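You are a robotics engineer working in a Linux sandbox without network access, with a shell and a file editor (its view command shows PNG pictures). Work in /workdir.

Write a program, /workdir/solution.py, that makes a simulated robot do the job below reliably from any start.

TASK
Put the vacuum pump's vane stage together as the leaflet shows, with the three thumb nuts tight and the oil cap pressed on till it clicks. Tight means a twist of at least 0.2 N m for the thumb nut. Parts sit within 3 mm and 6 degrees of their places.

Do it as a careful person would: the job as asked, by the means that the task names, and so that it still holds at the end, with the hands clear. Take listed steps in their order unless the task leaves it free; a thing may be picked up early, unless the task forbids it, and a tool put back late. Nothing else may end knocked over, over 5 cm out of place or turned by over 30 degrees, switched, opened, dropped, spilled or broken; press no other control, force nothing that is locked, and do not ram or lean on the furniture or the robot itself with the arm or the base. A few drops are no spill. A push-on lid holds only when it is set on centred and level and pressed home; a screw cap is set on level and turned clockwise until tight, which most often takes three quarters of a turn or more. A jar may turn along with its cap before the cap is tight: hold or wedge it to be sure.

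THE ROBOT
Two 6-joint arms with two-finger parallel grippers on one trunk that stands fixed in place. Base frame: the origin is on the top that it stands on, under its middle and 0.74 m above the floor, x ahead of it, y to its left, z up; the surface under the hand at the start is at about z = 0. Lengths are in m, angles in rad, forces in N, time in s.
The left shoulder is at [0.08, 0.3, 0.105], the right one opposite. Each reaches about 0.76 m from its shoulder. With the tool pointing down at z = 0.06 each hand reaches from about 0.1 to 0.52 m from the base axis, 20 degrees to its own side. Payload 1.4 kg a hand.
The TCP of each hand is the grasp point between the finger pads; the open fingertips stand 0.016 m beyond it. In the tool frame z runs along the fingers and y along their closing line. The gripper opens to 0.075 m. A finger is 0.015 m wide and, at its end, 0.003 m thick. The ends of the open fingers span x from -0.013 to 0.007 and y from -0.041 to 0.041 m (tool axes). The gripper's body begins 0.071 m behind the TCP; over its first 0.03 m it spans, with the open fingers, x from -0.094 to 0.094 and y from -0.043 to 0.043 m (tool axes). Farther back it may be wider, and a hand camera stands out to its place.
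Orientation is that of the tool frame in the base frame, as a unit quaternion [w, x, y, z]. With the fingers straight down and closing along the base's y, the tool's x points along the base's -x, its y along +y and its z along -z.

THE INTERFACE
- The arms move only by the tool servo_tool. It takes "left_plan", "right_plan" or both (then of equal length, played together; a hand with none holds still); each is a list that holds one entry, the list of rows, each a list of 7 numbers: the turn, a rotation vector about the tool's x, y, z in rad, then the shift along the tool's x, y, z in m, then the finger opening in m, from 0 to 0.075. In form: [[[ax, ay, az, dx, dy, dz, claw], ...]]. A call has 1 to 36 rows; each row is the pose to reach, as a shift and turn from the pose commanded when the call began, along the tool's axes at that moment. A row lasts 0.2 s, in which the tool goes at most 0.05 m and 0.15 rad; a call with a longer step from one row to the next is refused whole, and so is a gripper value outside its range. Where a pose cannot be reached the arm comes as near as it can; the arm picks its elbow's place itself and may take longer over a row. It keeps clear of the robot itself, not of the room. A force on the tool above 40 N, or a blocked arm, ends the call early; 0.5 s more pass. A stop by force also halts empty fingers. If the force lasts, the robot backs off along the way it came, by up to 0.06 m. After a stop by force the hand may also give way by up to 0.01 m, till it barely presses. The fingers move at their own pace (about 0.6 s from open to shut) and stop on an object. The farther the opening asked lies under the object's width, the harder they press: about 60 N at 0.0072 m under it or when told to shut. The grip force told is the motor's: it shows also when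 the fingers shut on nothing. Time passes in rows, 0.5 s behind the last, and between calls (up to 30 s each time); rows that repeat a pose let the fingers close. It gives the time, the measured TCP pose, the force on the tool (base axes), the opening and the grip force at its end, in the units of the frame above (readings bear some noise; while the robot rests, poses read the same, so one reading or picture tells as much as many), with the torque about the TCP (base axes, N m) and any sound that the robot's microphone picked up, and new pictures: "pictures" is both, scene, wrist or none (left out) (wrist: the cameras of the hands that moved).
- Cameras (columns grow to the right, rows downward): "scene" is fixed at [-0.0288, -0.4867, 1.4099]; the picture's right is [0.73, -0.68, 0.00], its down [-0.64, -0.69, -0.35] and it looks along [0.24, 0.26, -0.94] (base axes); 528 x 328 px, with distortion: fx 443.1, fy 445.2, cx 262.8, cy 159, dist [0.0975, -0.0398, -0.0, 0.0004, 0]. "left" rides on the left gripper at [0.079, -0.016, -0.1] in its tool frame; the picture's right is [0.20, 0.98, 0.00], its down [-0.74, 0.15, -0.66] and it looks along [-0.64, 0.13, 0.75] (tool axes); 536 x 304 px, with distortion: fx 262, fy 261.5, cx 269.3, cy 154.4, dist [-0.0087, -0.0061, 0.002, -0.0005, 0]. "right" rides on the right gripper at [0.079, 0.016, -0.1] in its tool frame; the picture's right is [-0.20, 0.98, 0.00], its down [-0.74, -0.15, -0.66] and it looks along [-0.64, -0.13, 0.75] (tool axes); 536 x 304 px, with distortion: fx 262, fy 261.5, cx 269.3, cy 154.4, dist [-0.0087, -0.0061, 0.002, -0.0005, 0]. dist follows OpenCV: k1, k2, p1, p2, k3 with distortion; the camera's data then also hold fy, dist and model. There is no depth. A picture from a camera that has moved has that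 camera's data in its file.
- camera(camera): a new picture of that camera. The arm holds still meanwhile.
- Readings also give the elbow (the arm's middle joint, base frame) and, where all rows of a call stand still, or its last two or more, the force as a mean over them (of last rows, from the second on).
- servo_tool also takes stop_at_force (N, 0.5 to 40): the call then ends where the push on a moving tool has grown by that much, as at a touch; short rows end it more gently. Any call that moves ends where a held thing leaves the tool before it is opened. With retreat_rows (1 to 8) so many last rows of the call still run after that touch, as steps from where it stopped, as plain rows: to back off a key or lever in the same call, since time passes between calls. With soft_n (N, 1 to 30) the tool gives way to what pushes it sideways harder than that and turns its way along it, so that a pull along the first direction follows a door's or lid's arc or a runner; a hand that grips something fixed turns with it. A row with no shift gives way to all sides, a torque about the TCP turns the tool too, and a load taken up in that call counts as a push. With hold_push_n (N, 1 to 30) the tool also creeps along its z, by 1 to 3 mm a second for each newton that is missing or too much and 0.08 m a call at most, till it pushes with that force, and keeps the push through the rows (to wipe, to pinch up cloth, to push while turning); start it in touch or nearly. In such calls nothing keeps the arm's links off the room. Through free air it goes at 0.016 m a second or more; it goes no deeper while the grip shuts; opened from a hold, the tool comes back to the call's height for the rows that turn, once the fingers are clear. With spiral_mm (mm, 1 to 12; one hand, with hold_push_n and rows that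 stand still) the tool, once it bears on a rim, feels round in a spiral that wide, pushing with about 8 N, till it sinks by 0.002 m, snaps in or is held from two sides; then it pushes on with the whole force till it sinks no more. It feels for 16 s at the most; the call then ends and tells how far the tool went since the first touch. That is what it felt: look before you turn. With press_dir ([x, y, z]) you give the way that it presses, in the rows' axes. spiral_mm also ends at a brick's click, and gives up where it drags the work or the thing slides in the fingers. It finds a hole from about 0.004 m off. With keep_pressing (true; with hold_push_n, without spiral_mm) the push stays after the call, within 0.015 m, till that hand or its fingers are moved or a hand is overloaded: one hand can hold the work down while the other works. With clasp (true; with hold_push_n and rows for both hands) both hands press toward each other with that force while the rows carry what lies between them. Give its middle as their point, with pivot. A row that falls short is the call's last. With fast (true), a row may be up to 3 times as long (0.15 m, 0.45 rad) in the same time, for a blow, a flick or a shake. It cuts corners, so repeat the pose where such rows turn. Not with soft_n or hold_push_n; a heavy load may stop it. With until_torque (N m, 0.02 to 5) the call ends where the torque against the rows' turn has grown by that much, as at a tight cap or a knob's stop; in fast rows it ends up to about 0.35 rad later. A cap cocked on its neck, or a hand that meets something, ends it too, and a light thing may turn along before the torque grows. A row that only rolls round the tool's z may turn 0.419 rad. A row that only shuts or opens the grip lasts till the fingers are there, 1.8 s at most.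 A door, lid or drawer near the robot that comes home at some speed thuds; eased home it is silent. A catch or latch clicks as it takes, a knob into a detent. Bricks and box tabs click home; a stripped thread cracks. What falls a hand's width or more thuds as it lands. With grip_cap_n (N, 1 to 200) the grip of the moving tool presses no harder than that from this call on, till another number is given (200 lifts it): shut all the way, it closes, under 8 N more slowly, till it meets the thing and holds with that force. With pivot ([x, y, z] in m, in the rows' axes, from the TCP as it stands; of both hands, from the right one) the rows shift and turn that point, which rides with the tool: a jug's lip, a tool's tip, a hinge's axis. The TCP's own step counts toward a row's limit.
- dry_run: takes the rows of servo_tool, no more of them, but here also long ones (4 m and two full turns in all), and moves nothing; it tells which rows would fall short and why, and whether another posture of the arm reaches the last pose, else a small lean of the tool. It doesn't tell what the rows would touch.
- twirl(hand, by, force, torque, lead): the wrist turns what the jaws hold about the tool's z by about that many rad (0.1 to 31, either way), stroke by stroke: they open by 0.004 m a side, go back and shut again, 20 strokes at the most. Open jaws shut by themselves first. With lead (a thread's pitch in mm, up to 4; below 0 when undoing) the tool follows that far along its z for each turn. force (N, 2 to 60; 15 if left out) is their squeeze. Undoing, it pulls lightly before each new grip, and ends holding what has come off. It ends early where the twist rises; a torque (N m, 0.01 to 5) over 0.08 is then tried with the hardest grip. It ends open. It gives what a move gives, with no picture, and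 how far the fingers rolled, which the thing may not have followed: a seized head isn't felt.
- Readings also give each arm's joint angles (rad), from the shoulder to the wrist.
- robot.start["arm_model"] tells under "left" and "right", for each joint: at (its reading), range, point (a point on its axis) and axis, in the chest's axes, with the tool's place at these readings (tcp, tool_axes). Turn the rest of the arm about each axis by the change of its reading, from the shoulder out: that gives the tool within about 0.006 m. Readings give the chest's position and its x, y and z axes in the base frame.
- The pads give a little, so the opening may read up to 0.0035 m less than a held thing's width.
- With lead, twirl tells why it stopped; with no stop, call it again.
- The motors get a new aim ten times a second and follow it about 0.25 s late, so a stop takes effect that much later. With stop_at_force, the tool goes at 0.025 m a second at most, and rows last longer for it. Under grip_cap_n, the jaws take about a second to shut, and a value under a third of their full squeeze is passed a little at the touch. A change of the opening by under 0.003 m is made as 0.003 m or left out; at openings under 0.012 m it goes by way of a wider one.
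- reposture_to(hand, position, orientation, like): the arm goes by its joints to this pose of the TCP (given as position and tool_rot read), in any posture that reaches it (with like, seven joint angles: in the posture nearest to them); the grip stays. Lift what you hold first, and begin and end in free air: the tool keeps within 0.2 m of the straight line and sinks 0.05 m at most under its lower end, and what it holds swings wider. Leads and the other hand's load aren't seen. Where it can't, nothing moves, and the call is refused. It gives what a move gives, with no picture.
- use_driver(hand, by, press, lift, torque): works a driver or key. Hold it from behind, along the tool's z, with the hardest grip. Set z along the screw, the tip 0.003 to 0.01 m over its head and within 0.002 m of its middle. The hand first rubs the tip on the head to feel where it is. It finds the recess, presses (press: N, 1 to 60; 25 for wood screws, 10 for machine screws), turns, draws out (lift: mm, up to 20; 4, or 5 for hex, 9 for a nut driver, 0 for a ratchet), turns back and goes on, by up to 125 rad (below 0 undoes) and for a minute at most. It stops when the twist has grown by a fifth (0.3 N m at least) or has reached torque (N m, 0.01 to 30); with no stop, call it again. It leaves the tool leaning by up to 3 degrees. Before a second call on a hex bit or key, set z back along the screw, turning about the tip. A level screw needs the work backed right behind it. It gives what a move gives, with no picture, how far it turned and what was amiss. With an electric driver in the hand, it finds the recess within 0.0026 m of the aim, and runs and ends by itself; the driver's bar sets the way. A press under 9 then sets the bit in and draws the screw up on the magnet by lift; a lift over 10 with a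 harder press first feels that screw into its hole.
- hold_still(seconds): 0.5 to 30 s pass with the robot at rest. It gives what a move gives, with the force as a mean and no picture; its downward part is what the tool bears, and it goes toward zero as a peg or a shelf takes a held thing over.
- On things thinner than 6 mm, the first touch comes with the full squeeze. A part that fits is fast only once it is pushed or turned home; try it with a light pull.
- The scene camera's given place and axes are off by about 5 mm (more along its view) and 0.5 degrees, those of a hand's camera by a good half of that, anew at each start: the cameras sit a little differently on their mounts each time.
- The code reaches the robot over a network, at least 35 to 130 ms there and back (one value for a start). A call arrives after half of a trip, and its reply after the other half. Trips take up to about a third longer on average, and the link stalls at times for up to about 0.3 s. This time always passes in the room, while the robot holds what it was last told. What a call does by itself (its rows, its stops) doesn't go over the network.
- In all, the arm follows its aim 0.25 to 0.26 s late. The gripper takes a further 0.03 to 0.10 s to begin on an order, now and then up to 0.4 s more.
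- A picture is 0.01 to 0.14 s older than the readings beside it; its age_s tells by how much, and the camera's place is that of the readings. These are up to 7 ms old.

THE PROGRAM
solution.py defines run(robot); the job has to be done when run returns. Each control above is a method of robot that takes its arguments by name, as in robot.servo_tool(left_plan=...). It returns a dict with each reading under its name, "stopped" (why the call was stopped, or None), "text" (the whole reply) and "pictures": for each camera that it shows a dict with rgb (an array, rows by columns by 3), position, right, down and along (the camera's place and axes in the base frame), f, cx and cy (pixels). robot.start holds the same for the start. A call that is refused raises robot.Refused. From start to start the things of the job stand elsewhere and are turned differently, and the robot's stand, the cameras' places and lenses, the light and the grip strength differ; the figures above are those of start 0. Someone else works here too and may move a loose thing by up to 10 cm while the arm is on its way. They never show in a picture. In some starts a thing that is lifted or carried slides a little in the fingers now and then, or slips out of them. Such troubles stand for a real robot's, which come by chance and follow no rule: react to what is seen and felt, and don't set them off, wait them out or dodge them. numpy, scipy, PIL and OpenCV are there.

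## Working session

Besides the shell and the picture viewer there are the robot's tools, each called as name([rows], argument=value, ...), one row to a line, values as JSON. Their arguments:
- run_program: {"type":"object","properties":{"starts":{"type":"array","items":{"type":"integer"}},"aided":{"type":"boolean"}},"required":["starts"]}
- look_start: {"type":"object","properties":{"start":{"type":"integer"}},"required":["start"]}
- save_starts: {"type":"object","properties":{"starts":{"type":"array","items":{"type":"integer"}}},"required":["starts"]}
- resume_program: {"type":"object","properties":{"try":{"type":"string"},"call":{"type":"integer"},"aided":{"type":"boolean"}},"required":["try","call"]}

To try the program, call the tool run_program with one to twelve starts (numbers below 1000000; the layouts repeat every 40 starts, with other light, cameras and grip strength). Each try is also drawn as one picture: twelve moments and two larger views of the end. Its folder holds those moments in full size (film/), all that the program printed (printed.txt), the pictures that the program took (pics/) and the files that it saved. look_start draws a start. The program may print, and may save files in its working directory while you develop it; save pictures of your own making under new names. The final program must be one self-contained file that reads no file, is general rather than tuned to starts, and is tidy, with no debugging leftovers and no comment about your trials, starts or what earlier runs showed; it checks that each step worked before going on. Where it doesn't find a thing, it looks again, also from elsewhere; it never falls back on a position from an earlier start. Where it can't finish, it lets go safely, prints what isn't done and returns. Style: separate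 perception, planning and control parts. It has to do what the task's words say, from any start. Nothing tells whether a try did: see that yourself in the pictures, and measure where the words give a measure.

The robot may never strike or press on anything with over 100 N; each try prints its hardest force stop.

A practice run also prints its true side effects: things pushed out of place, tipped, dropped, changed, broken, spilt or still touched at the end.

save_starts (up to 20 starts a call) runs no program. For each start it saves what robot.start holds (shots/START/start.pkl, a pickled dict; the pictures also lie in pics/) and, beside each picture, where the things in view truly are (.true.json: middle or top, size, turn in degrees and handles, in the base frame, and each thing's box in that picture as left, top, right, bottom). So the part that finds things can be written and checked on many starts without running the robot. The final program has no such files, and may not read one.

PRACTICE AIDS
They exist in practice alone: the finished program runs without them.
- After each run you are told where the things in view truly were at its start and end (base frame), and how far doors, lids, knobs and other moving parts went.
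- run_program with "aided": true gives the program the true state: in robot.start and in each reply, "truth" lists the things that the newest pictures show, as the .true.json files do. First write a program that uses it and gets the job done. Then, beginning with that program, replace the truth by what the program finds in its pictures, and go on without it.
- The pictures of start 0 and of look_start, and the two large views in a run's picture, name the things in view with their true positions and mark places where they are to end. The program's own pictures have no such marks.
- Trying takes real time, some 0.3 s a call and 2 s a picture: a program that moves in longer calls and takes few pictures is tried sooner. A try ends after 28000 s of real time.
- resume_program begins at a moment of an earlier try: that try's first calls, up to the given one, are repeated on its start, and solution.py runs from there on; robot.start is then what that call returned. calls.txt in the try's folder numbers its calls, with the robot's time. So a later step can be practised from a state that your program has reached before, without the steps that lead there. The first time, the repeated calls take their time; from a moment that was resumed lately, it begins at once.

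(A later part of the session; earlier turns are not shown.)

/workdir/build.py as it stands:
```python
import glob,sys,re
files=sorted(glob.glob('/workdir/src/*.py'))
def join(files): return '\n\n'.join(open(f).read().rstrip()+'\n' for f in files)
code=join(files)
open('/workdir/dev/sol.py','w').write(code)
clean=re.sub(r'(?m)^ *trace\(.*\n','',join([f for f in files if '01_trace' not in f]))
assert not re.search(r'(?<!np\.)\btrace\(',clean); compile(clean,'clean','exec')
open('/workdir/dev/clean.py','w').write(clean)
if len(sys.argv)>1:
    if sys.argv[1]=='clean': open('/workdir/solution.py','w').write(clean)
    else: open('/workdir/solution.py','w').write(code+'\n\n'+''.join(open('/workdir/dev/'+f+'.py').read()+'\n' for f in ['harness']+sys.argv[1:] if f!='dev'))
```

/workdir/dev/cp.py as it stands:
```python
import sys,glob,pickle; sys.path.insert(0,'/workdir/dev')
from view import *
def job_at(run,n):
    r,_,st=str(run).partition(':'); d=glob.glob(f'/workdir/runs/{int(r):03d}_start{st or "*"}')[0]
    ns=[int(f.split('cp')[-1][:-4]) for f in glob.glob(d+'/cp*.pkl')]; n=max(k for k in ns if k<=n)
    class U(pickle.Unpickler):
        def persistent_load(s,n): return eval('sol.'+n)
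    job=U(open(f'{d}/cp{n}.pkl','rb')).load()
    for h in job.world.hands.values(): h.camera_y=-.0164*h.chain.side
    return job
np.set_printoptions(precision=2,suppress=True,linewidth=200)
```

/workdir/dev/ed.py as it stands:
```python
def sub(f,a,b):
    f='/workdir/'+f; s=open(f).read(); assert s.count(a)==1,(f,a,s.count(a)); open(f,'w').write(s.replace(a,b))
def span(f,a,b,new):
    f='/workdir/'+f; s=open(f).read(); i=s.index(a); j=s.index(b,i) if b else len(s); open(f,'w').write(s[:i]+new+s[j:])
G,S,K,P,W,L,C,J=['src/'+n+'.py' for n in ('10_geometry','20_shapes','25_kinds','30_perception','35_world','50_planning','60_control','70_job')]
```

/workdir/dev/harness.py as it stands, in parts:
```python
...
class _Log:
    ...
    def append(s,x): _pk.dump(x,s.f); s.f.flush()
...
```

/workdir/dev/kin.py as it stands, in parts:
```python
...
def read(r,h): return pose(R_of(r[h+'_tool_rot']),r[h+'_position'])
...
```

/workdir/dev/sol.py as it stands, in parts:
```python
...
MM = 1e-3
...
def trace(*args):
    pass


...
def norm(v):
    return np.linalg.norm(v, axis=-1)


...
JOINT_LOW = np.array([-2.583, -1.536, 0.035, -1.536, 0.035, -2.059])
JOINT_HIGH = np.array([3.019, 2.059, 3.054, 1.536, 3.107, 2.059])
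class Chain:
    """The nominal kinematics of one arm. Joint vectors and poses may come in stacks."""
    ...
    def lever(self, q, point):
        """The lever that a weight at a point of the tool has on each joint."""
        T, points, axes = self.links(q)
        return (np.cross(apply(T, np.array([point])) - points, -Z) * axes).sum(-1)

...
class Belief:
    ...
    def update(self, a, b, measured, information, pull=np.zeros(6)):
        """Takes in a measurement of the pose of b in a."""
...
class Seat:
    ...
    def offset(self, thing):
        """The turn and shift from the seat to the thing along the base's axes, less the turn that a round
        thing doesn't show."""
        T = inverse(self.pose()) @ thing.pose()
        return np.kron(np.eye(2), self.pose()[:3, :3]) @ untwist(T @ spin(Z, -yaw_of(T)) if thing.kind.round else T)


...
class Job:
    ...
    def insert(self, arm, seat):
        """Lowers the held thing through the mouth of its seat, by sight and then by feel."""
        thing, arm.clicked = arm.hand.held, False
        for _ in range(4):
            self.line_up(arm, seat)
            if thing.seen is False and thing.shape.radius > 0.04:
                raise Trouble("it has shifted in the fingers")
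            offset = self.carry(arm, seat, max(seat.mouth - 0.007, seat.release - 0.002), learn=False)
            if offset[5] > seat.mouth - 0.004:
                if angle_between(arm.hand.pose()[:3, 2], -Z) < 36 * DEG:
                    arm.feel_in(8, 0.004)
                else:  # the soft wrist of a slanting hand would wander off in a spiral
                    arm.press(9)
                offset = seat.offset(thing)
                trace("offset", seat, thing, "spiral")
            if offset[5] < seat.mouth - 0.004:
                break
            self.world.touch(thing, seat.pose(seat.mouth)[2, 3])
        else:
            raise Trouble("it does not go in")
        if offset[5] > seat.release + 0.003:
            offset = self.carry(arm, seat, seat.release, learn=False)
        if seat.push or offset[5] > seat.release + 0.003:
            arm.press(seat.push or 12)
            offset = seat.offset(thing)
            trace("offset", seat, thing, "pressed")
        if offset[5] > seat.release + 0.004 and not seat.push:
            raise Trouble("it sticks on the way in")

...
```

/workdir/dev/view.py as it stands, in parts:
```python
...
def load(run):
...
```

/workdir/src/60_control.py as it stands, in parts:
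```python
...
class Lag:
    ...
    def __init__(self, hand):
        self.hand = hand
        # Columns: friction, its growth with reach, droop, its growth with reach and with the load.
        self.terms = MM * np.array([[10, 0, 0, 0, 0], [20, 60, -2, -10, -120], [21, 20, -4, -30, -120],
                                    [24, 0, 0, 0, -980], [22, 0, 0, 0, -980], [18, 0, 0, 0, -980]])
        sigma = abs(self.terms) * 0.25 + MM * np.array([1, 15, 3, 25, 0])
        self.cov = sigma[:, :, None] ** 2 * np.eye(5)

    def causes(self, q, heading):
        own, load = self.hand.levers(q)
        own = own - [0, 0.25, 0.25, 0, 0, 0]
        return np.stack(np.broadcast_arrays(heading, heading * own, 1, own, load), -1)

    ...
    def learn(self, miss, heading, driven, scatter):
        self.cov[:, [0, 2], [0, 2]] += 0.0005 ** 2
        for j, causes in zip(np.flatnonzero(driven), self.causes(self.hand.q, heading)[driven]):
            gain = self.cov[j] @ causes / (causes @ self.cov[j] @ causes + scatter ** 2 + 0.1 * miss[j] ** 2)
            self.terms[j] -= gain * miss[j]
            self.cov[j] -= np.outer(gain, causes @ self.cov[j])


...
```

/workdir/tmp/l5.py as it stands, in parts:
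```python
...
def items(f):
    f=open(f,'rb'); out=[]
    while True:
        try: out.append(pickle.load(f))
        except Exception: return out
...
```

```bash
cd /workdir && python - <<'EOF'
import glob,re,collections
tot=collections.Counter(); n=0
for d in sorted(glob.glob('runs/0[234]*_start*')):
    try: t=open(d+'/trace.txt').read(); p=open(d+'/printed.txt').read()
    except Exception: continue
    if 'FORCED' in t or glob.glob(d+'/n0'): continue
    n+=1
    s=re.findall(r'(?m)^([a-z ]+): it slipped',p); tot.update(s)
    if s: print(d[5:],t.count('DONE'),[x.split()[-1] for x in s],re.findall(r'stopped in row (\d+) \(\w+ hand\): the held',t),'OK' if 'is together' in p else 'FAIL')
print(n,tot)
EOF
```

```text
026_start1 11 ['cover', 'nut'] ['6', '9'] FAIL
026_start12 13 ['ring', 'ring'] ['8', '7'] OK
026_start39 10 ['nut'] ['8'] FAIL
027_start1 15 ['nut'] ['7'] OK
027_start18 15 ['nut'] ['14'] OK
036_start45 15 ['rotor'] ['9'] OK
036_start58 12 ['vane', 'nut', 'nut'] ['11', '9', '6'] FAIL
036_start74 15 ['cover', 'nut', 'nut'] ['7', '9', '7'] OK
041_start69 15 ['nut'] ['8'] OK
041_start71 15 ['cover'] ['7'] OK
041_start76 15 ['cover'] ['6'] OK
043_start79 15 ['vane'] ['9'] OK
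043_start89 9 ['ring', 'ring', 'ring', 'cover'] ['9', '7', '7', '8'] FAIL
80 Counter({'thumb nut': 9, 'end cover': 5, 'stator ring': 5, 'vane': 2, 'rotor': 1})
```

```bash
cd /workdir && dev/tr 43:85 412 470 | sed -E 's/M \[[^]]*\]//; s/  */ /g' | cut -c1-190 | head -64; dev/tr 43:85 424 430 v | grep "see thumb"
```

```text
[412] dry every row is in reach
[412] grip thumb nut right yaw 90 pitch -10 -10 26 aside 0.0 open 42 room 1000 0.03
[413] at grip [ 0.66 -0.68 -0.06 -1.75 -2.46 -0.45]
[413] at grip [ 0.66 -0.68 -0.06 -7.31 -2.8 29.03]
[415] at grip [-0.04 -0.51 0.63 -2.04 0.53 -0.03]
[416] at grip [-0. -0.03 -0.09 0.32 -0.17 -0.38]
[417] gap 24.6 26.0
[418] in hand [ 0.23 -2.25 -1.14 0.6 -0.09 -0.46]
[419] presented [-0.1 0.7 0. ] [ 0.5 -1.5 29.4]
[421] at 19 [-0.3 0.4 0. ] [-0.9 -1.8 16.8]
[422] at 19 [ 0.6 0.1 -0. ] [ 0.4 1.1 18. ]
[423] at 19 [ 0.9 0. -0. ] [ 0.3 0.5 18.1]
[424] at 8 [ 0.1 -1. -0. ] [ 1.9 1.3 14.7]
[425] servo_tool right rows 2 t 1056.4 gap 0.0246 F [-0.1, 0.3, 0.3] stopped in row 2 (right hand): it sank and bears again, or is held from two sides; the commanded pose is n
[425] spiral [ 1. -2. -0.] [10.7 3.9 4.4]
[428] left False [0. 0. 0.] [ 0. -0. 4.4]
[430] TROUBLE it is not in its place
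[438] found thumb nut 0.74 128 [77.1 6.6 12. ] [-0.87 0.33 0.37] -111
[444] dry every row is in reach
[444] grip thumb nut right yaw -21 pitch -22 -90 26 aside 0.0 open 42 room 35 0.03
[445] servo_tool right rows 6 t 1112.6 gap 0.0421 F [1.0, 1.6, 0.5] {'right hand out of reach, approached as far as the arm can': "row 4 (row 4: the arm would meet the robot's
[445] at grip [-0.59 0.33 0.52 0.52 3.08 6.88]
[445] at grip [ -0.59 0.33 0.52 -10.42 3.27 34.81]
[447] servo_tool right rows 8 t 1114.3 gap 0.0421 F [-0.7, 1.1, 1.2] {'right hand out of reach, approached as far as the arm can': "row 1 (row 1: the arm would meet the robo
[447] at grip [ -0. 0.41 0.05 -10.54 -2.17 34.72]
[449] servo_tool right rows 8 t 1116.2 gap 0.0421 F [-0.7, -0.2, 1.0] {'right hand out of reach, approached as far as the arm can': "row 2 (row 2: the arm would meet the robo
[449] at grip [ -0.02 0.44 0.04 -10.49 -2.17 34.35]
[451] servo_tool right rows 8 t 1118.0 gap 0.0421 F [-0.1, -0.4, 1.2] {'right hand out of reach, approached as far as the arm can': "row 2 (row 2: the arm would meet the robot
[451] at grip [ 0.01 0.48 -0.11 -10.54 -2.12 34.2 ]
[451] TROUBLE the fingers do not get to it
[456] dry every row is in reach
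[456] grip thumb nut right yaw -20 pitch -2 -70 26 aside 0.0 open 42 room 61 0.03
[457] at grip [ 0.35 -0.59 0.02 -1.95 -0.5 0.17]
[457] at grip [ 0.35 -0.59 0.02 -3.2 -0.68 30.14]
[458] at grip [-0. 0.25 -0.12 0.28 -0.77 0.09]
[459] gap 24.6 26.0
[460] in hand [ 0.78 1.06 -0.32 0.7 -0.08 -0.33]
[461] presented [1.3 0.3 0.3] [-2.1 -1.5 14.3]
[463] at 4 [ 0.4 0.1 -0.1] [0.6 0. 1.4]
[464] at -2 [ 0.5 0.1 -0. ] [ 0.5 0.2 -1.8]
[467] dry every row is in reach
[467] grip thumb nut right yaw 103 pitch -40 50 26 aside 0.0 open 42 room 9 0.03
[468] at grip [-0.27 -0.11 0.17 -3.1 -0.44 2.16]
[468] at grip [ -0.27 -0.11 0.17 -22.43 -0.39 25.1 ]
[470] at grip [-0.17 0.18 -0.2 -0.85 -1.18 0.03]
[424]      see thumb nut sup 0.77 len  218 chi   0.8 [ 0.7 -0.  -0.1  0.   0.2  0.1]
[424]      see thumb nut sup 0.83 len  294 chi   0.2 [ 0.1  0.1  0.  -0.   0.  -0.1]
[424]      see thumb nut sup 0.78 len  224 chi   0.4 [-0.  -0.1  0.  -0.   0.2 -0.1]
[425]      see thumb nut sup 0.71 len  226 chi   5.6 [ 0.8 -0.1 -0.2 -0.   0.5  0. ]
[425]      see thumb nut sup 0.80 len  300 chi   0.3 [ 0.1  0.1  0.  -0.1 -0.  -0. ]
[425]      see thumb nut sup 0.84 len  216 chi   1.5 [ 0.1 -0.1  0.  -0.1  0.1  0.1]
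[428]      see thumb nut sup 0.38 len  186 chi   7.2 [ 0.4 -1.6 -0.  -1.2 -0.2 -4.2]
[428]      see thumb nut sup 0.83 len  258 chi   1.5 [ 0.   0.1  0.  -0.1  0.1  0.2]
[428]      see thumb nut sup 0.85 len  174 chi   0.8 [ 0.  -0.1  0.  -0.  -0.1 -0.1]
[429]      see thumb nut sup 0.44 len  178 chi   8.8 [ 1.8 -0.9  0.  -0.9 -0.7 -6.4]
[429]      see thumb nut sup 0.83 len  192 chi   7.7 [ 0.2  0.1 -0.   0.3 -0.4  0. ]
[429]      see thumb nut sup 0.69 len   88 chi   0.5 [ 0.   0.   0.   0.1  0.  -0. ]
[430]      see thumb nut sup 0.38 len  184 chi  10.7 [ -0.7  -0.3  -0.   -0.4   0.8 -10.1]
```

```bash
cd /workdir && python - <<'EOF'
import glob,re,collections,numpy as np
rows=collections.defaultdict(list)
for d in sorted(glob.glob('runs/04[0-3]_start*')+glob.glob('runs/03[6-9]_start*')):
    try: L=open(d+'/trace.txt').read().splitlines()
    except Exception: continue
    kind=None;last=None
    for i,l in enumerate(L):
        m=re.match(r'\[\d+\] grip (.*?) (left|right) yaw',l)
        if m: kind=m.group(1)
        m=re.match(r'\[(\d+)\] (spiral|at -?\d+|pressed) \[(.*?)\] \[(.*?)\]',l)
        if m:
            v=np.array(m.group(4).split(),float); last=(m.group(2),np.hypot(*v[:2]),v[2],d[5:],m.group(1))
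            if m.group(2)=='spiral': rows[kind].append(last)
for k,r in rows.items():
    a=np.array([x[1] for x in r]); print(k,len(a),np.percentile(a,[50,90,97]).round(1),[(round(x[1],1),x[2],x[3],x[4]) for x in r if x[1]>3])
EOF
```

```text
dowel pin 114 [0.8 1.9 4. ] [(np.float64(3.8), np.float64(5.6), '039_start43', '67'), (np.float64(5.3), np.float64(4.5), '039_start44', '75'), (np.float64(8.9), np.float64(6.4), '039_start46', '104'), (np.float64(5.7), np.float64(5.7), '039_start52', '88'), (np.float64(3.8), np.float64(13.9), '040_start55', '101'), (np.float64(4.1), np.float64(11.4), '043_start86', '58')]
rotor 5 [ 2.9  9.9 13.1] [(np.float64(14.5), np.float64(24.5), '042_start50', '138'), (np.float64(3.2), np.float64(25.2), '042_start50', '158')]
oil cap 34 [3.  4.2 4.3] [(np.float64(3.9), np.float64(-1.1), '036_start45', '617'), (np.float64(3.0), np.float64(-1.3), '036_start54', '667'), (np.float64(3.3), np.float64(-0.4), '036_start65', '540'), (np.float64(3.3), np.float64(-3.1), '037_start63', '900'), (np.float64(3.1), np.float64(-1.8), '039_start52', '683'), (np.float64(3.1), np.float64(-1.1), '041_start60', '500'), (np.float64(3.5), np.float64(-1.5), '041_start62', '573'), (np.float64(3.4), np.float64(-0.3), '041_start66', '565'), (np.float64(3.8), np.float64(-1.1), '041_start68', '666'), (np.float64(3.0), np.float64(-0.3), '041_start69', '559'), (np.float64(4.3), np.float64(0.1), '041_start70', '723'), (np.float64(4.0), np.float64(-0.3), '041_start70', '745'), (np.float64(4.4), np.float64(-0.5), '041_start71', '690'), (np.float64(4.0), np.float64(-1.8), '041_start73', '529'), (np.float64(3.2), np.float64(-0.6), '041_start77', '769'), (np.float64(4.2), np.float64(0.5), '043_start80', '620'), (np.float64(3.9), np.float64(-1.2), '043_start83', '604'), (np.float64(4.3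), np.float64(-1.6), '043_start84', '565'), (np.float64(3.0), np.float64(-1.5), '043_start88', '494')]
thumb nut 39 [2.4 3.6 3.8] [(np.float64(3.7), np.float64(5.8), '036_start45', '207'), (np.float64(3.8), np.float64(5.8), '036_start45', '343'), (np.float64(3.4), np.float64(5.5), '036_start54', '212'), (np.float64(3.7), np.float64(5.4), '036_start65', '181'), (np.float64(3.3), np.float64(8.7), '036_start74', '331'), (np.float64(3.5), np.float64(6.5), '043_start84', '197'), (np.float64(3.6), np.float64(5.9), '043_start84', '434'), (np.float64(11.4), np.float64(4.4), '043_start85', '425')]
vane 11 [2.1 2.7 2.9] [(np.float64(3.0), np.float64(19.0), '039_start46', '416')]
stator ring 4 [ 1.9 12.6 15.6] [(np.float64(16.8), np.float64(48.8), '039_start40', '134')]
```

```bash
cd /workdir && cat > tmp/e6.py <<'EOF'
import sys; sys.path.insert(0,'/workdir/dev')
from ed import *
sub(J,"""                trace("offset", seat, thing, "spiral")
            if offset[5] < seat.mouth - 0.004:
""","""                trace("offset", seat, thing, "spiral")
            if norm(offset[3:5]) > 0.008:  # it has slid off to one side
                continue
            if offset[5] < seat.mouth - 0.004:
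""")
EOF
python tmp/e6.py && python build.py full && dev/tr 42:50 128 196 | grep -v "at grip" | sed -E 's/M \[[^]]*\]//; s/  */ /g' | cut -c1-150 | head -50
```

```text
[131] gap 51.2 52.0
[132] in hand [-0.14 -0.19 0.02 0.02 -0.04 -0.57]
[134] presented [0.4 0.3 0.4] [-1.1 2.9 40.3]
[136] at 28 [-0. 0. -0.1] [ 0.3 0. 32.1]
[137] at 18 [-0.7 -0.7 0.3] [ 1.9 -1.7 24.3]
[138] servo_tool left rows 2 t 389.2 gap 0.0512 F [-1.5, 2.5, 0.8] {'the left tool went since the first touch': [0.0114, 0.007, -0.0003]}
[138] spiral [-1.8 -0.3 0.1] [13.7 4.6 24.5]
[141] at 34 [-0.8 0.2 0.1] [ 1.7 -1.9 32. ]
[143] at 28 [-0.4 0.6 0.1] [ 1.3 -2. 29.4]
[144] at 28 [-0.5 0.7 0.1] [ 1.2 -2. 29.4]
[145] at 28 [-0.5 0.8 0.2] [ 1.1 -2.1 29.4]
[146] at 28 [-0.5 0.9 0.1] [ 1.1 -2.1 29.4]
[147] at 18 [-0.5 -0.9 0. ] [ 1.9 -2. 24. ]
[148] servo_tool left rows 2 t 421.6 gap 0.0514 F [-3.7, -9.3, 7.6] {'the left tool went since the first touch': [-0.0005, 0.0016, -0.0011]}
[148] spiral [-2.3 -2.7 1.6] [ 2.4 -0.9 23.5]
[151] at 28 [-1. -1.2 -0.3] [ 2. -1.9 29.4]
[152] at 28 [-1. -0.7 -0.6] [ 1.7 -2.2 29. ]
[153] at 28 [-1.1 -0.4 -0.6] [ 1.5 -2.3 28.9]
[154] at 28 [-1.2 -0.2 -0.6] [ 1.3 -2.4 28.8]
[155] at 28 [-1.3 -0.1 -0.6] [ 1.1 -2.5 28.7]
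[156] at 18 [-0.8 -0.9 -0.4] [ 1.1 -2.9 25.2]
[158] spiral [-0.7 -0.9 -0.5] [ 1. -3. 25.2]
[160] at 28 [-0.5 -0.7 -0.4] [ 0.8 -2.5 27.9]
[161] at 28 [-0.7 -0.8 -0.2] [ 0.6 -2.5 28. ]
[162] at 28 [-0.7 -0.7 -0.2] [ 0.6 -2.5 28.1]
[163] at 28 [-0.7 -0.7 -0.2] [ 0.6 -2.5 28.1]
[164] at 28 [-0.8 -0.6 -0.2] [ 0.6 -2.5 28.2]
[165] at 18 [-1. -0.4 -0.2] [ 0.2 -2.9 24.8]
[167] spiral [-0.9 -0.5 -0.2] [ 0.1 -2.9 24.8]
[167] TROUBLE it does not go in
[171] presented [ 0.5 0.3 -0.2] [-1.5 1.6 12.6]
[173] at 4 [ 0.6 0.5 -0.1] [-1.3 1. 2.9]
[174] at 4 [0.4 0.6 0.4] [-0.4 0. 4.2]
[175] at -2 [-0.9 0.4 0. ] [-2. -1.5 0.4]
[181] dry every row is in reach
[181] grip rotor right yaw 75 pitch 10 10 52 aside 0.0 open 68 room 63 0.03
[187] gap 51.2 52.0
[188] in hand [-0.14 -0.58 0.45 -0.81 -0.08 -0. ]
[189] presented [-0.2 -0.5 -0.9] [ 1.5 -2.5 40.3]
[191] at 28 [-0.2 0.3 0.1] [ 0.3 0.2 27.3]
[192] at 18 [-0.2 0.2 -0.4] [ 0.1 0.3 15.9]
[193] at 0 [-0. 0.1 -0.1] [-0.1 0.3 -0.4]
[195] left True [-0.2 -0.1 -0. ] [ 0.2 -0.1 -0.5]
[195] DONE rotor
[195] CHECKPOINT
[196] dry every row is in reach
[196] grip stator ring right yaw 93 pitch 10 10 11 aside 0.0 open 27 room 47 0.03
```

```bash
cd /workdir && python - <<'EOF'
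import sys; sys.path.insert(0,'/workdir/dev')
from cp import *
LOG,EV=load('42:50')
print(JOINT_LOW,JOINT_HIGH)
for e in EV:
    if e['ev']=='follow' and e['n'] in (136,137,143,144,145,152,153,154,161,162):
        print(e['n'],'q',e['start'].round(3),'want',((e['marks'][-1]-e['start'])*1e3).round(0),'got',((e['end']-e['start'])*1e3).round(0),'aim',((e['aims'][-2]-e['start'])*1e3).round(0))
EOF
```

```text
[-2.58 -1.54  0.04 -1.54  0.04 -2.06] [3.02 2.06 3.05 1.54 3.11 2.06]
136 q [ 1.19  0.48  1.43  1.37  2.06 -1.36] want [  1.   7.  37. -55.   2.  -7.] got [  1.   2.  29. -44.   3. -11.] aim [  5.  17.  43. -71.  58. -25.]
137 q [ 1.19  0.48  1.46  1.33  2.06 -1.37] want [  1.  11.  43. -52.  -0.   3.] got [  0.   8.  25. -42.   9.  11.] aim [  4.  23.  51. -70.  37.  20.]
143 q [ 1.21  0.5   1.47  1.32  2.11 -1.34] want [ 0.  8.  0. 10. -6.  0.] got [ 1.  7. -0.  0. -2.  0.] aim [  1.  21. -11.  55.  10.  -0.]
144 q [ 1.21  0.5   1.47  1.32  2.11 -1.34] want [ 0.  0.  0. 10. -4.  0.] got [ 1. -1.  0. -1. -1. -1.] aim [  1. -15. -11.  57.   9.  -0.]
145 q [ 1.21  0.5   1.47  1.32  2.11 -1.34] want [ 0.  0.  0. 10. -3.  4.] got [-0.  1. -1.  1.  0.  2.] aim [  1. -15. -11.  58.  10.  21.]
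152 q [ 1.23  0.5   1.51  1.28  2.18 -1.31] want [  0.   0.   0.  12. -10.  -4.] got [ 1.  0. -0.  1. -1. -5.] aim [  1. -15. -10.  63.   0. -22.]
153 q [ 1.23  0.5   1.51  1.28  2.17 -1.31] want [ 0.  0.  0. 12. -7.  0.] got [ 1. -0. -0. -0. -2. -1.] aim [  1. -15. -10.  65.   1.  -1.]
154 q [ 1.23  0.5   1.51  1.28  2.17 -1.31] want [ 0.  0.  0. 13. -5.  0.] got [-0. -0. -0. -0. -1.  1.] aim [  1. -15. -10.  67.   1.  -1.]
161 q [ 1.24  0.52  1.5   1.3   2.19 -1.29] want [ 0.  0.  0. 13.  0.  4.] got [ 1.  1. -1.  1.  0.  5.] aim [  1. -16. -11.  73.  31.  22.]
162 q [ 1.24  0.52  1.5   1.3   2.19 -1.29] want [ 0.  0.  0. 13.  0.  0.] got [ 1. -1.  1. -1. -0. -2.] aim [  1. -16. -11.  75.  31.   0.]
```

```bash
cd /workdir && cat > tmp/f1.py <<'EOF'
import sys; sys.path.insert(0,'/workdir/dev')
from cp import *
def items(f):
    f=open(f,'rb'); out=[]
    while True:
        try: out.append(pickle.load(f))
        except Exception: return out
R=[]
for d in sorted(glob.glob('/workdir/runs/04[123]_start*')):
    for e in items(d+'/events.pkl'):
        if e['ev']!='follow' or not e['learn']: continue
        m=e['marks']; q=m[-1]; last=(m[-1]-(m[-2] if len(m)>1 else e['start'])); want=q-e['start']
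        if abs(want).max()>.4: continue
        ch=Chain(1 if e['hand']=='left' else -1); lev=ch.lever(q,(0,0,0.012))*e['load']
        for j in range(6):
            if abs(last[j])>.0008 and abs(want[j])>.004:
                h=np.sign(last[j]); R.append((j,e['load'],lev[j],h,(q-e['end'])[j],(e['aims'][-2]-e['end'])[j],abs(e['end']-e['start'])[j]/abs(want[j])))
R=np.array(R)
for j in range(1,6):
    for lo,hi in ((-1,.01),(.1,.2),(.25,.35),(.45,.55)):
        r=R[(R[:,0]==j)&(R[:,1]>lo)&(R[:,1]<hi)]
        s=r[:,4]*r[:,3]*1e3
        print(j,f'load {hi:.2f} n {len(r):4d} short: median {np.median(s):5.1f} p90 {np.percentile(s,90):5.1f} stuck {np.mean(r[:,6]<.25):.2f}  |lev| {abs(r[:,2]).mean():.3f}', 'against load', np.median(s[r[:,2]*r[:,3]<0]).round(1) if hi>.1 else '', 'with', np.median(s[r[:,2]*r[:,3]>0]).round(1) if hi>.1 else '')
EOF
python tmp/f1.py
```

```text
1 load 0.01 n 1439 short: median   0.6 p90   5.0 stuck 0.04  |lev| 0.000 against load  with 
1 load 0.20 n   68 short: median   1.1 p90   4.3 stuck 0.00  |lev| 0.043 against load 1.1 with 0.8
1 load 0.35 n   67 short: median   1.8 p90   6.6 stuck 0.03  |lev| 0.103 against load 2.6 with 0.9
1 load 0.55 n   66 short: median   4.5 p90   9.8 stuck 0.15  |lev| 0.165 against load 6.2 with -2.2
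2 load 0.01 n 1656 short: median   0.0 p90   5.9 stuck 0.00  |lev| 0.000 against load  with 
2 load 0.20 n   68 short: median   0.3 p90   5.3 stuck 0.00  |lev| 0.035 against load -0.3 with 1.1
2 load 0.35 n   64 short: median   2.8 p90   8.3 stuck 0.00  |lev| 0.081 against load 2.8 with 3.1
2 load 0.55 n   76 short: median   4.5 p90  12.2 stuck 0.03  |lev| 0.139 against load 5.3 with 2.3
3 load 0.01 n 1787 short: median   0.8 p90   5.8 stuck 0.00  |lev| 0.000 against load  with 
3 load 0.20 n   95 short: median  -1.6 p90   3.9 stuck 0.00  |lev| 0.003 against load -1.9 with -1.1
3 load 0.35 n   94 short: median   3.7 p90  11.2 stuck 0.15  |lev| 0.013 against load 4.5 with 3.4
3 load 0.55 n  101 short: median   2.4 p90   9.7 stuck 0.00  |lev| 0.017 against load 1.7 with 3.6
4 load 0.01 n  636 short: median  -0.3 p90   3.3 stuck 0.02  |lev| 0.000 against load  with 
4 load 0.20 n   19 short: median  -0.8 p90   1.3 stuck 0.00  |lev| 0.002 against load 0.1 with -1.1
4 load 0.35 n   41 short: median   0.6 p90   4.9 stuck 0.12  |lev| 0.010 against load 1.2 with -0.5
4 load 0.55 n   28 short: median   1.4 p90   5.3 stuck 0.11  |lev| 0.007 against load 1.4 with 1.4
5 load 0.01 n  830 short: median  -1.7 p90   2.4 stuck 0.01  |lev| 0.000 against load  with 
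5 load 0.20 n   33 short: median  -1.4 p90   0.8 stuck 0.00  |lev| 0.000 against load -1.4 with -1.7
5 load 0.35 n   46 short: median  -1.1 p90   2.7 stuck 0.02  |lev| 0.000 against load -1.1 with -0.5
5 load 0.55 n   42 short: median  -1.5 p90   3.2 stuck 0.02  |lev| 0.001 against load -1.6 with -1.5
```

```bash
cd /workdir && cat > tmp/e7.py <<'EOF'
import sys; sys.path.insert(0,'/workdir/dev')
from ed import *
span(C,"        # Columns: friction, its growth","    def causes(",'''        # Columns: friction and its growth with reach and with load, then the same for droop.
        self.terms = MM * np.array([[10, 0, 0, 0, 0, 0], [20, 60, 30, -2, -10, -120], [21, 20, 35, -4, -30, -120],
                                    [24, 0, 250, 0, 0, -980], [22, 0, 200, 0, 0, -980], [18, 0, 0, 0, 0, -980]])
        sigma = abs(self.terms) * [0.25, 0.25, 0.8, 0.25, 0.25, 0.25] + MM * np.array([1, 15, 0, 3, 25, 0])
        self.cov = sigma[:, :, None] ** 2 * np.eye(6)

''')
sub(C,"(heading, heading * own, 1, own, load)","(heading, heading * own, heading * abs(load), 1, own, load)")
sub(C,"self.cov[:, [0, 2], [0, 2]] +=","self.cov[:, [0, 3], [0, 3]] +=")
EOF
python tmp/e7.py && sed -n 20,52p src/60_control.py && python build.py full
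```

```text
SCATTER = np.array([2.1, 3.6, 4.2, 3.3, 2.3, 2.8]) * 1e-3  # of where they come to rest


class Lag:
    """A joint stops short of its aim by its friction, and droops under weight. This learns by how
    much, with a small Kalman filter for each joint."""

    def __init__(self, hand):
        self.hand = hand
        # Columns: friction and its growth with reach and with load, then the same for droop.
        self.terms = MM * np.array([[10, 0, 0, 0, 0, 0], [20, 60, 30, -2, -10, -120], [21, 20, 35, -4, -30, -120],
                                    [24, 0, 250, 0, 0, -980], [22, 0, 200, 0, 0, -980], [18, 0, 0, 0, 0, -980]])
        sigma = abs(self.terms) * [0.25, 0.25, 0.8, 0.25, 0.25, 0.25] + MM * np.array([1, 15, 0, 3, 25, 0])
        self.cov = sigma[:, :, None] ** 2 * np.eye(6)

    def causes(self, q, heading):
        own, load = self.hand.levers(q)
        own = own - [0, 0.25, 0.25, 0, 0, 0]
        return np.stack(np.broadcast_arrays(heading, heading * own, heading * abs(load), 1, own, load), -1)

    def aim(self, q, heading=0.0):
        """The aim that brings the joints to q, each coming from the side that its heading tells."""
        return q + (self.causes(q, heading) * self.terms).sum(-1)

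    def learn(self, miss, heading, driven, scatter):
        self.cov[:, [0, 3], [0, 3]] += 0.0005 ** 2
        for j, causes in zip(np.flatnonzero(driven), self.causes(self.hand.q, heading)[driven]):
            gain = self.cov[j] @ causes / (causes @ self.cov[j] @ causes + scatter ** 2 + 0.1 * miss[j] ** 2)
            self.terms[j] -= gain * miss[j]
            self.cov[j] -= np.outer(gain, causes @ self.cov[j])


class Arm:
```

run_program(starts=[87,89,90,91,92,93,94,95,96,97,98,99], aided=true)

```text
start 87: the program ran to its end; ended at 1370 s after 551 calls; force stops 0; side effects: none; picture: runs/045_start87/film.png
truly, at the start (base frame, m): dowel pin middle [0.38, 0.182, 0.021], turned -90.0 degrees; dowel pin middle [0.38, 0.138, 0.021], turned -90.0 degrees; slotted rotor middle [0.189, 0.078, 0.014], turned -80.0 degrees; stator ring middle [0.598, -0.001, 0.014], turned 173.0 degrees; vane middle [0.23, -0.333, 0.018], turned 0.0 degrees; vane middle [0.23, -0.371, 0.018], turned 0.0 degrees; vane middle [0.23, -0.409, 0.018], turned 0.0 degrees; vane middle [0.23, -0.447, 0.018], turned 0.0 degrees; end cover middle [0.345, -0.562, 0.016], turned 143.0 degrees; thumb nut middle [0.32, -0.338, 0.011], turned -162.0 degrees; thumb nut middle [0.179, -0.254, 0.011], turned -148.0 degrees; thumb nut middle [0.407, 0.001, 0.011], turned -141.0 degrees; oil cap middle [0.273, 0.016, 0.008], turned -86.0 degrees; leaflet middle [0.639, -0.397, 0.133], turned -96.0 degrees; oil can middle [0.66, 0.35, 0.093], turned -75.0 degrees
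truly, at the end (base frame, m): dowel pin middle [0.323, -0.109, 0.057], turned 165.0 degrees; stator ring middle [0.309, -0.15, 0.066], turned -90.0 degrees; end cover middle [0.31, -0.149, 0.095], turned -90.0 degrees; thumb nut middle [0.277, -0.109, 0.099], turned -53.0 degrees; thumb nut middle [0.277, -0.191, 0.099], turned 118.0 degrees; thumb nut middle [0.347, -0.15, 0.099], turned 149.0 degrees; oil cap middle [0.3, -0.149, 0.11], turned -144.0 degrees; leaflet middle [0.639, -0.397, 0.133], turned -96.0 degrees
The vane stage is together, the nuts are tight and the cap is on.

start 89: the program ran to its end; ended at 1419 s after 594 calls; force stops 0; side effects: none; picture: runs/045_start89/film.png
truly, at the start (base frame, m): dowel pin middle [0.38, 0.282, 0.021], turned -90.0 degrees; dowel pin middle [0.38, 0.238, 0.021], turned -90.0 degrees; slotted rotor middle [0.573, 0.072, 0.014], turned -8.0 degrees; stator ring middle [0.462, 0.038, 0.014], turned 61.0 degrees; end cover middle [0.121, -0.105, 0.016], turned -12.0 degrees; thumb nut middle [0.148, 0.077, 0.011], turned -178.0 degrees; thumb nut middle [0.284, -0.281, 0.011], turned 161.0 degrees; thumb nut middle [0.425, -0.217, 0.011], turned -27.0 degrees; oil cap middle [0.416, -0.123, 0.008], turned 152.0 degrees; leaflet middle [0.56, -0.275, 0.133], turned -91.0 degrees; oil can middle [0.66, 0.45, 0.093], turned -75.0 degrees; parts bin middle [0.62, -0.63, 0.063], turned -92.0 degrees
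truly, at the end (base frame, m): stator ring middle [0.309, -0.05, 0.066], turned -90.0 degrees; end cover middle [0.295, -0.041, 0.096], turned 30.0 degrees; thumb nut middle [0.277, -0.091, 0.099], turned -96.0 degrees; thumb nut middle [0.347, -0.05, 0.099], turned 164.0 degrees; thumb nut middle [0.277, -0.009, 0.099], turned -36.0 degrees; oil cap middle [0.3, -0.049, 0.11], turned 141.0 degrees; leaflet middle [0.56, -0.275, 0.133], turned -91.0 degrees
thumb nut: it is not where it seemed to be
The vane stage is together, the nuts are tight and the cap is on.

start 90: the program ran to its end; ended at 2033 s after 1028 calls; force stops 0; side effects: none; picture: runs/045_start90/film.png
truly, at the start (base frame, m): dowel pin middle [0.38, 0.332, 0.021], turned -90.0 degrees; dowel pin middle [0.38, 0.288, 0.021], turned -90.0 degrees; slotted rotor middle [0.166, 0.364, 0.014], turned -35.0 degrees; stator ring middle [0.132, -0.109, 0.014], turned -56.0 degrees; end cover middle [0.357, -0.324, 0.016], turned 172.0 degrees; thumb nut middle [0.446, 0.012, 0.011], turned 88.0 degrees; thumb nut middle [0.176, 0.039, 0.011], turned -175.0 degrees; thumb nut middle [0.441, -0.066, 0.011], turned -95.0 degrees; oil cap middle [0.372, 0.178, 0.008], turned 14.0 degrees; leaflet middle [0.615, -0.166, 0.133], turned -95.0 degrees; oil can middle [0.66, 0.5, 0.093], turned -75.0 degrees; parts bin middle [0.62, -0.58, 0.063], turned -92.0 degrees
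truly, at the end (base frame, m): dowel pin middle [0.323, 0.041, 0.057], turned -76.0 degrees; stator ring middle [0.309, 0.0, 0.066], turned -90.0 degrees; end cover middle [0.295, -0.008, 0.095], turned 150.0 degrees; thumb nut middle [0.277, -0.041, 0.099], turned 122.0 degrees; thumb nut middle [0.277, 0.041, 0.099], turned -162.0 degrees; thumb nut middle [0.347, 0.0, 0.099], turned 115.0 degrees; oil cap middle [0.3, 0.001, 0.11], turned 24.0 degrees
rotor: it does not go in
stator ring: it slipped out of the fingers
vane: it slipped out of the fingers
vane: the fingers do not get to it
The vane stage is together, the nuts are tight and the cap is on.

start 91: the program ran to its end; ended at 1526 s after 681 calls; force stops 0; side effects: none; picture: runs/045_start91/film.png
truly, at the start (base frame, m): dowel pin middle [0.38, 0.282, 0.021], turned -90.0 degrees; dowel pin middle [0.38, 0.238, 0.021], turned -90.0 degrees; slotted rotor middle [0.118, -0.075, 0.014], turned 54.0 degrees; stator ring middle [0.575, 0.264, 0.014], turned 58.0 degrees; vane middle [0.23, -0.233, 0.018], turned 0.0 degrees; vane middle [0.23, -0.271, 0.018], turned 0.0 degrees; vane middle [0.23, -0.309, 0.018], turned 0.0 degrees; vane middle [0.23, -0.347, 0.018], turned 0.0 degrees; end cover middle [0.443, -0.343, 0.016], turned 112.0 degrees; thumb nut middle [0.331, -0.219, 0.011], turned 86.0 degrees; thumb nut middle [0.409, -0.222, 0.011], turned 79.0 degrees; leaflet middle [0.629, -0.264, 0.133], turned -92.0 degrees; oil can middle [0.66, 0.45, 0.093], turned -75.0 degrees; parts bin middle [0.62, -0.63, 0.063], turned -92.0 degrees
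truly, at the end (base frame, m): stator ring middle [0.309, -0.05, 0.066], turned -90.0 degrees; end cover middle [0.295, -0.058, 0.096], turned 150.0 degrees; thumb nut middle [0.277, -0.009, 0.099], turned 59.0 degrees; thumb nut middle [0.277, -0.091, 0.099], turned 69.0 degrees; thumb nut middle [0.347, -0.05, 0.099], turned 27.0 degrees; oil cap middle [0.3, -0.049, 0.11], turned -87.0 degrees
The vane stage is together, the nuts are tight and the cap is on.

start 92: the program ran to its end; ended at 1270 s after 487 calls; force stops 0; side effects: none; picture: runs/045_start92/film.png
truly, at the start (base frame, m): dowel pin middle [0.38, 0.632, 0.021], turned -90.0 degrees; dowel pin middle [0.38, 0.588, 0.021], turned -90.0 degrees; slotted rotor middle [0.301, 0.463, 0.014], turned 69.0 degrees; stator ring middle [0.424, 0.246, 0.014], turned -77.0 degrees; vane middle [0.23, 0.003, 0.018], turned 0.0 degrees; end cover middle [0.339, -0.1, 0.016], turned -148.0 degrees; thumb nut middle [0.294, 0.162, 0.011], turned -83.0 degrees; thumb nut middle [0.165, 0.383, 0.011], turned -115.0 degrees; thumb nut middle [0.103, 0.04, 0.011], turned -172.0 degrees; oil cap middle [0.067, 0.506, 0.008], turned -96.0 degrees; parts bin middle [0.62, -0.28, 0.063], turned -92.0 degrees; leaflet middle [0.625, 0.073, 0.133], turned -90.0 degrees
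truly, at the end (base frame, m): dowel pin middle [0.323, 0.259, 0.057], turned -15.0 degrees; stator ring middle [0.309, 0.3, 0.066], turned -90.0 degrees; end cover middle [0.31, 0.301, 0.095], turned -90.0 degrees; thumb nut middle [0.347, 0.3, 0.099], turned -118.0 degrees; thumb nut middle [0.277, 0.259, 0.099], turned -73.0 degrees; thumb nut middle [0.277, 0.341, 0.099], turned 55.0 degrees; oil cap middle [0.3, 0.301, 0.11], turned -82.0 degrees
The vane stage is together, the nuts are tight and the cap is on.

start 93: the program ran to its end; ended at 1406 s after 557 calls; force stops 0; side effects: none; picture: runs/045_start93/film.png
truly, at the start (base frame, m): dowel pin middle [0.38, 0.232, 0.021], turned -90.0 degrees; dowel pin middle [0.38, 0.188, 0.021], turned -90.0 degrees; slotted rotor middle [0.512, 0.162, 0.014], turned 57.0 degrees; stator ring middle [0.206, 0.092, 0.014], turned 128.0 degrees; end cover middle [0.403, -0.422, 0.016], turned 123.0 degrees; thumb nut middle [0.185, -0.112, 0.011], turned 36.0 degrees; thumb nut middle [0.404, -0.177, 0.011], turned 119.0 degrees; thumb nut middle [0.318, -0.301, 0.011], turned 126.0 degrees; oil cap middle [0.403, 0.107, 0.008], turned 106.0 degrees; leaflet middle [0.633, -0.299, 0.133], turned -93.0 degrees; oil can middle [0.66, 0.4, 0.093], turned -75.0 degrees
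truly, at the end (base frame, m): stator ring middle [0.309, -0.1, 0.066], turned -90.0 degrees; end cover middle [0.295, -0.108, 0.095], turned 150.0 degrees; thumb nut middle [0.347, -0.1, 0.099], turned -83.0 degrees; thumb nut middle [0.277, -0.141, 0.099], turned 82.0 degrees; thumb nut middle [0.277, -0.059, 0.099], turned 51.0 degrees; oil cap middle [0.3, -0.099, 0.11], turned 73.0 degrees
oil cap: it is not where it seemed to be
The vane stage is together, the nuts are tight and the cap is on.

start 94: the program ran to its end; ended at 1462 s after 649 calls; force stops 0; side effects: none; picture: runs/045_start94/film.png
truly, at the start (base frame, m): dowel pin middle [0.38, 0.232, 0.021], turned -90.0 degrees; dowel pin middle [0.38, 0.188, 0.021], turned -90.0 degrees; slotted rotor middle [0.147, 0.158, 0.014], turned -163.0 degrees; stator ring middle [0.529, 0.067, 0.014], turned 117.0 degrees; end cover middle [0.415, -0.513, 0.016], turned -80.0 degrees; thumb nut middle [0.388, 0.044, 0.011], turned 45.0 degrees; thumb nut middle [0.408, -0.107, 0.011], turned 59.0 degrees; thumb nut middle [0.429, -0.18, 0.011], turned 179.0 degrees; oil cap middle [0.284, 0.021, 0.008], turned 123.0 degrees; leaflet middle [0.611, -0.371, 0.133], turned -90.0 degrees; oil can middle [0.66, 0.4, 0.093], turned -75.0 degrees
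truly, at the end (base frame, m): dowel pin middle [0.323, -0.059, 0.057], turned -2.0 degrees; slotted rotor middle [0.297, -0.1, 0.066], turned -180.0 degrees; stator ring middle [0.309, -0.1, 0.066], turned -90.0 degrees; vane middle [0.278, -0.1, 0.066], turned 0.0 degrees; vane middle [0.297, -0.118, 0.066], turned 89.0 degrees; vane middle [0.296, -0.081, 0.066], turned 90.0 degrees; vane middle [0.314, -0.1, 0.066], turned 0.0 degrees; end cover middle [0.296, -0.091, 0.095], turned 30.0 degrees; thumb nut middle [0.277, -0.059, 0.099], turned 40.0 degrees; thumb nut middle [0.277, -0.141, 0.099], turned -110.0 degrees; thumb nut middle [0.347, -0.1, 0.099], turned 124.0 degrees; oil cap middle [0.3, -0.099, 0.11], turned 125.0 degrees; leaflet middle [0.611, -0.371, 0.133], turned -90.0 degrees
The vane stage is together, the nuts are tight and the cap is on.

start 95: the program ran to its end; ended at 1309 s after 531 calls; force stops 0; side effects: none; picture: runs/045_start95/film.png
truly, at the start (base frame, m): dowel pin middle [0.38, 0.232, 0.021], turned -90.0 degrees; dowel pin middle [0.38, 0.188, 0.021], turned -90.0 degrees; slotted rotor middle [0.241, 0.167, 0.014], turned -34.0 degrees; stator ring middle [0.445, 0.028, 0.014], turned 21.0 degrees; end cover middle [0.333, -0.379, 0.016], turned 37.0 degrees; thumb nut middle [0.303, 0.07, 0.011], turned 20.0 degrees; thumb nut middle [0.251, 0.013, 0.011], turned -127.0 degrees; thumb nut middle [0.174, -0.026, 0.011], turned -141.0 degrees; oil cap middle [0.465, -0.139, 0.008], turned -6.0 degrees; leaflet middle [0.618, -0.306, 0.133], turned -88.0 degrees; oil can middle [0.66, 0.4, 0.093], turned -75.0 degrees
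truly, at the end (base frame, m): dowel pin middle [0.324, -0.059, 0.057], turned -135.0 degrees; dowel pin middle [0.323, -0.141, 0.057], turned -76.0 degrees; stator ring middle [0.309, -0.1, 0.066], turned -90.0 degrees; end cover middle [0.295, -0.091, 0.095], turned 30.0 degrees; thumb nut middle [0.277, -0.141, 0.099], turned 128.0 degrees; thumb nut middle [0.347, -0.1, 0.099], turned 79.0 degrees; thumb nut middle [0.277, -0.059, 0.099], turned 145.0 degrees; oil cap middle [0.3, -0.099, 0.11], turned 10.0 degrees; leaflet middle [0.618, -0.306, 0.133], turned -88.0 degrees
thumb nut: it is not where it seemed to be
The vane stage is together, the nuts are tight and the cap is on.

start 96: the program ran to its end; ended at 1429 s after 579 calls; force stops 0; side effects: none; picture: runs/045_start96/film.png
truly, at the start (base frame, m): dowel pin middle [0.38, 0.232, 0.021], turned -90.0 degrees; dowel pin middle [0.38, 0.188, 0.021], turned -90.0 degrees; slotted rotor middle [0.205, 0.102, 0.014], turned -97.0 degrees; stator ring middle [0.536, 0.094, 0.014], turned 25.0 degrees; end cover middle [0.333, -0.392, 0.016], turned 130.0 degrees; thumb nut middle [0.415, -0.262, 0.011], turned -23.0 degrees; thumb nut middle [0.188, -0.182, 0.011], turned -101.0 degrees; thumb nut middle [0.185, -0.015, 0.011], turned -85.0 degrees; oil cap middle [0.099, 0.155, 0.008], turned -140.0 degrees; leaflet middle [0.552, -0.33, 0.133], turned -92.0 degrees; oil can middle [0.66, 0.4, 0.093], turned -75.0 degrees
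truly, at the end (base frame, m): dowel pin middle [0.323, -0.059, 0.057], turned -119.0 degrees; slotted rotor middle [0.297, -0.1, 0.066], turned 0.0 degrees; stator ring middle [0.309, -0.1, 0.066], turned -90.0 degrees; vane middle [0.296, -0.118, 0.066], turned 90.0 degrees; vane middle [0.316, -0.1, 0.066], turned 0.0 degrees; vane middle [0.278, -0.1, 0.066], turned 1.0 degrees; vane middle [0.296, -0.082, 0.066], turned 90.0 degrees; end cover middle [0.31, -0.1, 0.095], turned -90.0 degrees; thumb nut middle [0.277, -0.059, 0.099], turned -58.0 degrees; thumb nut middle [0.277, -0.141, 0.099], turned 78.0 degrees; thumb nut middle [0.347, -0.1, 0.099], turned 92.0 degrees; oil cap middle [0.3, -0.1, 0.11], turned 88.0 degrees; leaflet middle [0.552, -0.33, 0.133], turned -92.0 degrees
The vane stage is together, the nuts are tight and the cap is on.

start 97: the program ran to its end; ended at 1305 s after 505 calls; force stops 0; side effects: none; picture: runs/045_start97/film.png
truly, at the start (base frame, m): dowel pin middle [0.38, 0.232, 0.021], turned -90.0 degrees; dowel pin middle [0.38, 0.188, 0.021], turned -90.0 degrees; slotted rotor middle [0.291, 0.284, 0.014], turned 27.0 degrees; stator ring middle [0.252, 0.097, 0.014], turned -86.0 degrees; end cover middle [0.338, -0.535, 0.016], turned 130.0 degrees; thumb nut middle [0.41, 0.003, 0.011], turned -79.0 degrees; thumb nut middle [0.415, -0.114, 0.011], turned -138.0 degrees; thumb nut middle [0.425, -0.046, 0.011], turned 113.0 degrees; oil cap middle [0.13, -0.087, 0.008], turned 132.0 degrees; leaflet middle [0.571, -0.259, 0.133], turned -91.0 degrees; oil can middle [0.66, 0.4, 0.093], turned -75.0 degrees
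truly, at the end (base frame, m): dowel pin middle [0.323, -0.059, 0.057], turned -2.0 degrees; dowel pin middle [0.323, -0.14, 0.057], turned -47.0 degrees; slotted rotor middle [0.297, -0.1, 0.066], turned -90.0 degrees; stator ring middle [0.309, -0.1, 0.066], turned -90.0 degrees; vane middle [0.297, -0.081, 0.066], turned 91.0 degrees; vane middle [0.278, -0.1, 0.066], turned 0.0 degrees; vane middle [0.315, -0.1, 0.066], turned -1.0 degrees; vane middle [0.297, -0.119, 0.066], turned 90.0 degrees; end cover middle [0.31, -0.1, 0.095], turned -90.0 degrees; thumb nut middle [0.347, -0.1, 0.099], turned -119.0 degrees; thumb nut middle [0.277, -0.141, 0.099], turned -57.0 degrees; thumb nut middle [0.277, -0.059, 0.099], turned 60.0 degrees; oil cap middle [0.3, -0.099, 0.11], turned 0.0 degrees; leaflet middle [0.571, -0.259, 0.133], turned -91.0 degrees
The vane stage is together, the nuts are tight and the cap is on.

start 98: the program ran to its end; ended at 1532 s after 614 calls; force stops 0; side effects: none; picture: runs/045_start98/film.png
truly, at the start (base frame, m): dowel pin middle [0.38, 0.632, 0.021], turned -90.0 degrees; dowel pin middle [0.38, 0.588, 0.021], turned -90.0 degrees; slotted rotor middle [0.181, 0.615, 0.014], turned 12.0 degrees; stator ring middle [0.346, 0.479, 0.014], turned 1.0 degrees; end cover middle [0.329, -0.069, 0.016], turned -74.0 degrees; thumb nut middle [0.073, 0.155, 0.011], turned -8.0 degrees; thumb nut middle [0.17, 0.39, 0.011], turned 137.0 degrees; thumb nut middle [0.06, 0.072, 0.011], turned -27.0 degrees; oil cap middle [0.466, 0.517, 0.008], turned -159.0 degrees; parts bin middle [0.62, -0.28, 0.063], turned -92.0 degrees; leaflet middle [0.602, 0.061, 0.133], turned -86.0 degrees
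truly, at the end (base frame, m): dowel pin middle [0.323, 0.341, 0.057], turned -122.0 degrees; stator ring middle [0.309, 0.3, 0.066], turned -90.0 degrees; end cover middle [0.31, 0.3, 0.095], turned -90.0 degrees; thumb nut middle [0.277, 0.341, 0.099], turned 144.0 degrees; thumb nut middle [0.347, 0.3, 0.099], turned -144.0 degrees; thumb nut middle [0.277, 0.259, 0.099], turned 74.0 degrees; oil cap middle [0.3, 0.3, 0.11], turned 125.0 degrees
thumb nut: it slipped out of the fingers
thumb nut: it is not where it seemed to be
thumb nut: it slipped out of the fingers
The vane stage is together, the nuts are tight and the cap is on.

start 99: the program ran to its end; ended at 1330 s after 541 calls; force stops 0; side effects: none; picture: runs/045_start99/film.png
truly, at the start (base frame, m): dowel pin middle [0.38, 0.432, 0.021], turned -90.0 degrees; dowel pin middle [0.38, 0.388, 0.021], turned -90.0 degrees; slotted rotor middle [0.523, 0.337, 0.014], turned 87.0 degrees; stator ring middle [0.107, 0.128, 0.014], turned 80.0 degrees; end cover middle [0.33, -0.325, 0.016], turned 118.0 degrees; thumb nut middle [0.415, 0.02, 0.011], turned -22.0 degrees; thumb nut middle [0.283, -0.085, 0.011], turned -111.0 degrees; thumb nut middle [0.402, 0.223, 0.011], turned 142.0 degrees; oil cap middle [0.322, -0.033, 0.008], turned 163.0 degrees; leaflet middle [0.569, -0.132, 0.133], turned -95.0 degrees; parts bin middle [0.62, -0.48, 0.063], turned -92.0 degrees; oil can middle [0.66, 0.6, 0.093], turned -75.0 degrees
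truly, at the end (base frame, m): dowel pin middle [0.323, 0.141, 0.057], turned -121.0 degrees; stator ring middle [0.309, 0.1, 0.066], turned -90.0 degrees; end cover middle [0.295, 0.092, 0.096], turned 150.0 degrees; thumb nut middle [0.277, 0.059, 0.099], turned 28.0 degrees; thumb nut middle [0.347, 0.1, 0.099], turned 133.0 degrees; thumb nut middle [0.277, 0.141, 0.099], turned 96.0 degrees; oil cap middle [0.3, 0.101, 0.11], turned 160.0 degrees
The vane stage is together, the nuts are tight and the cap is on.
```

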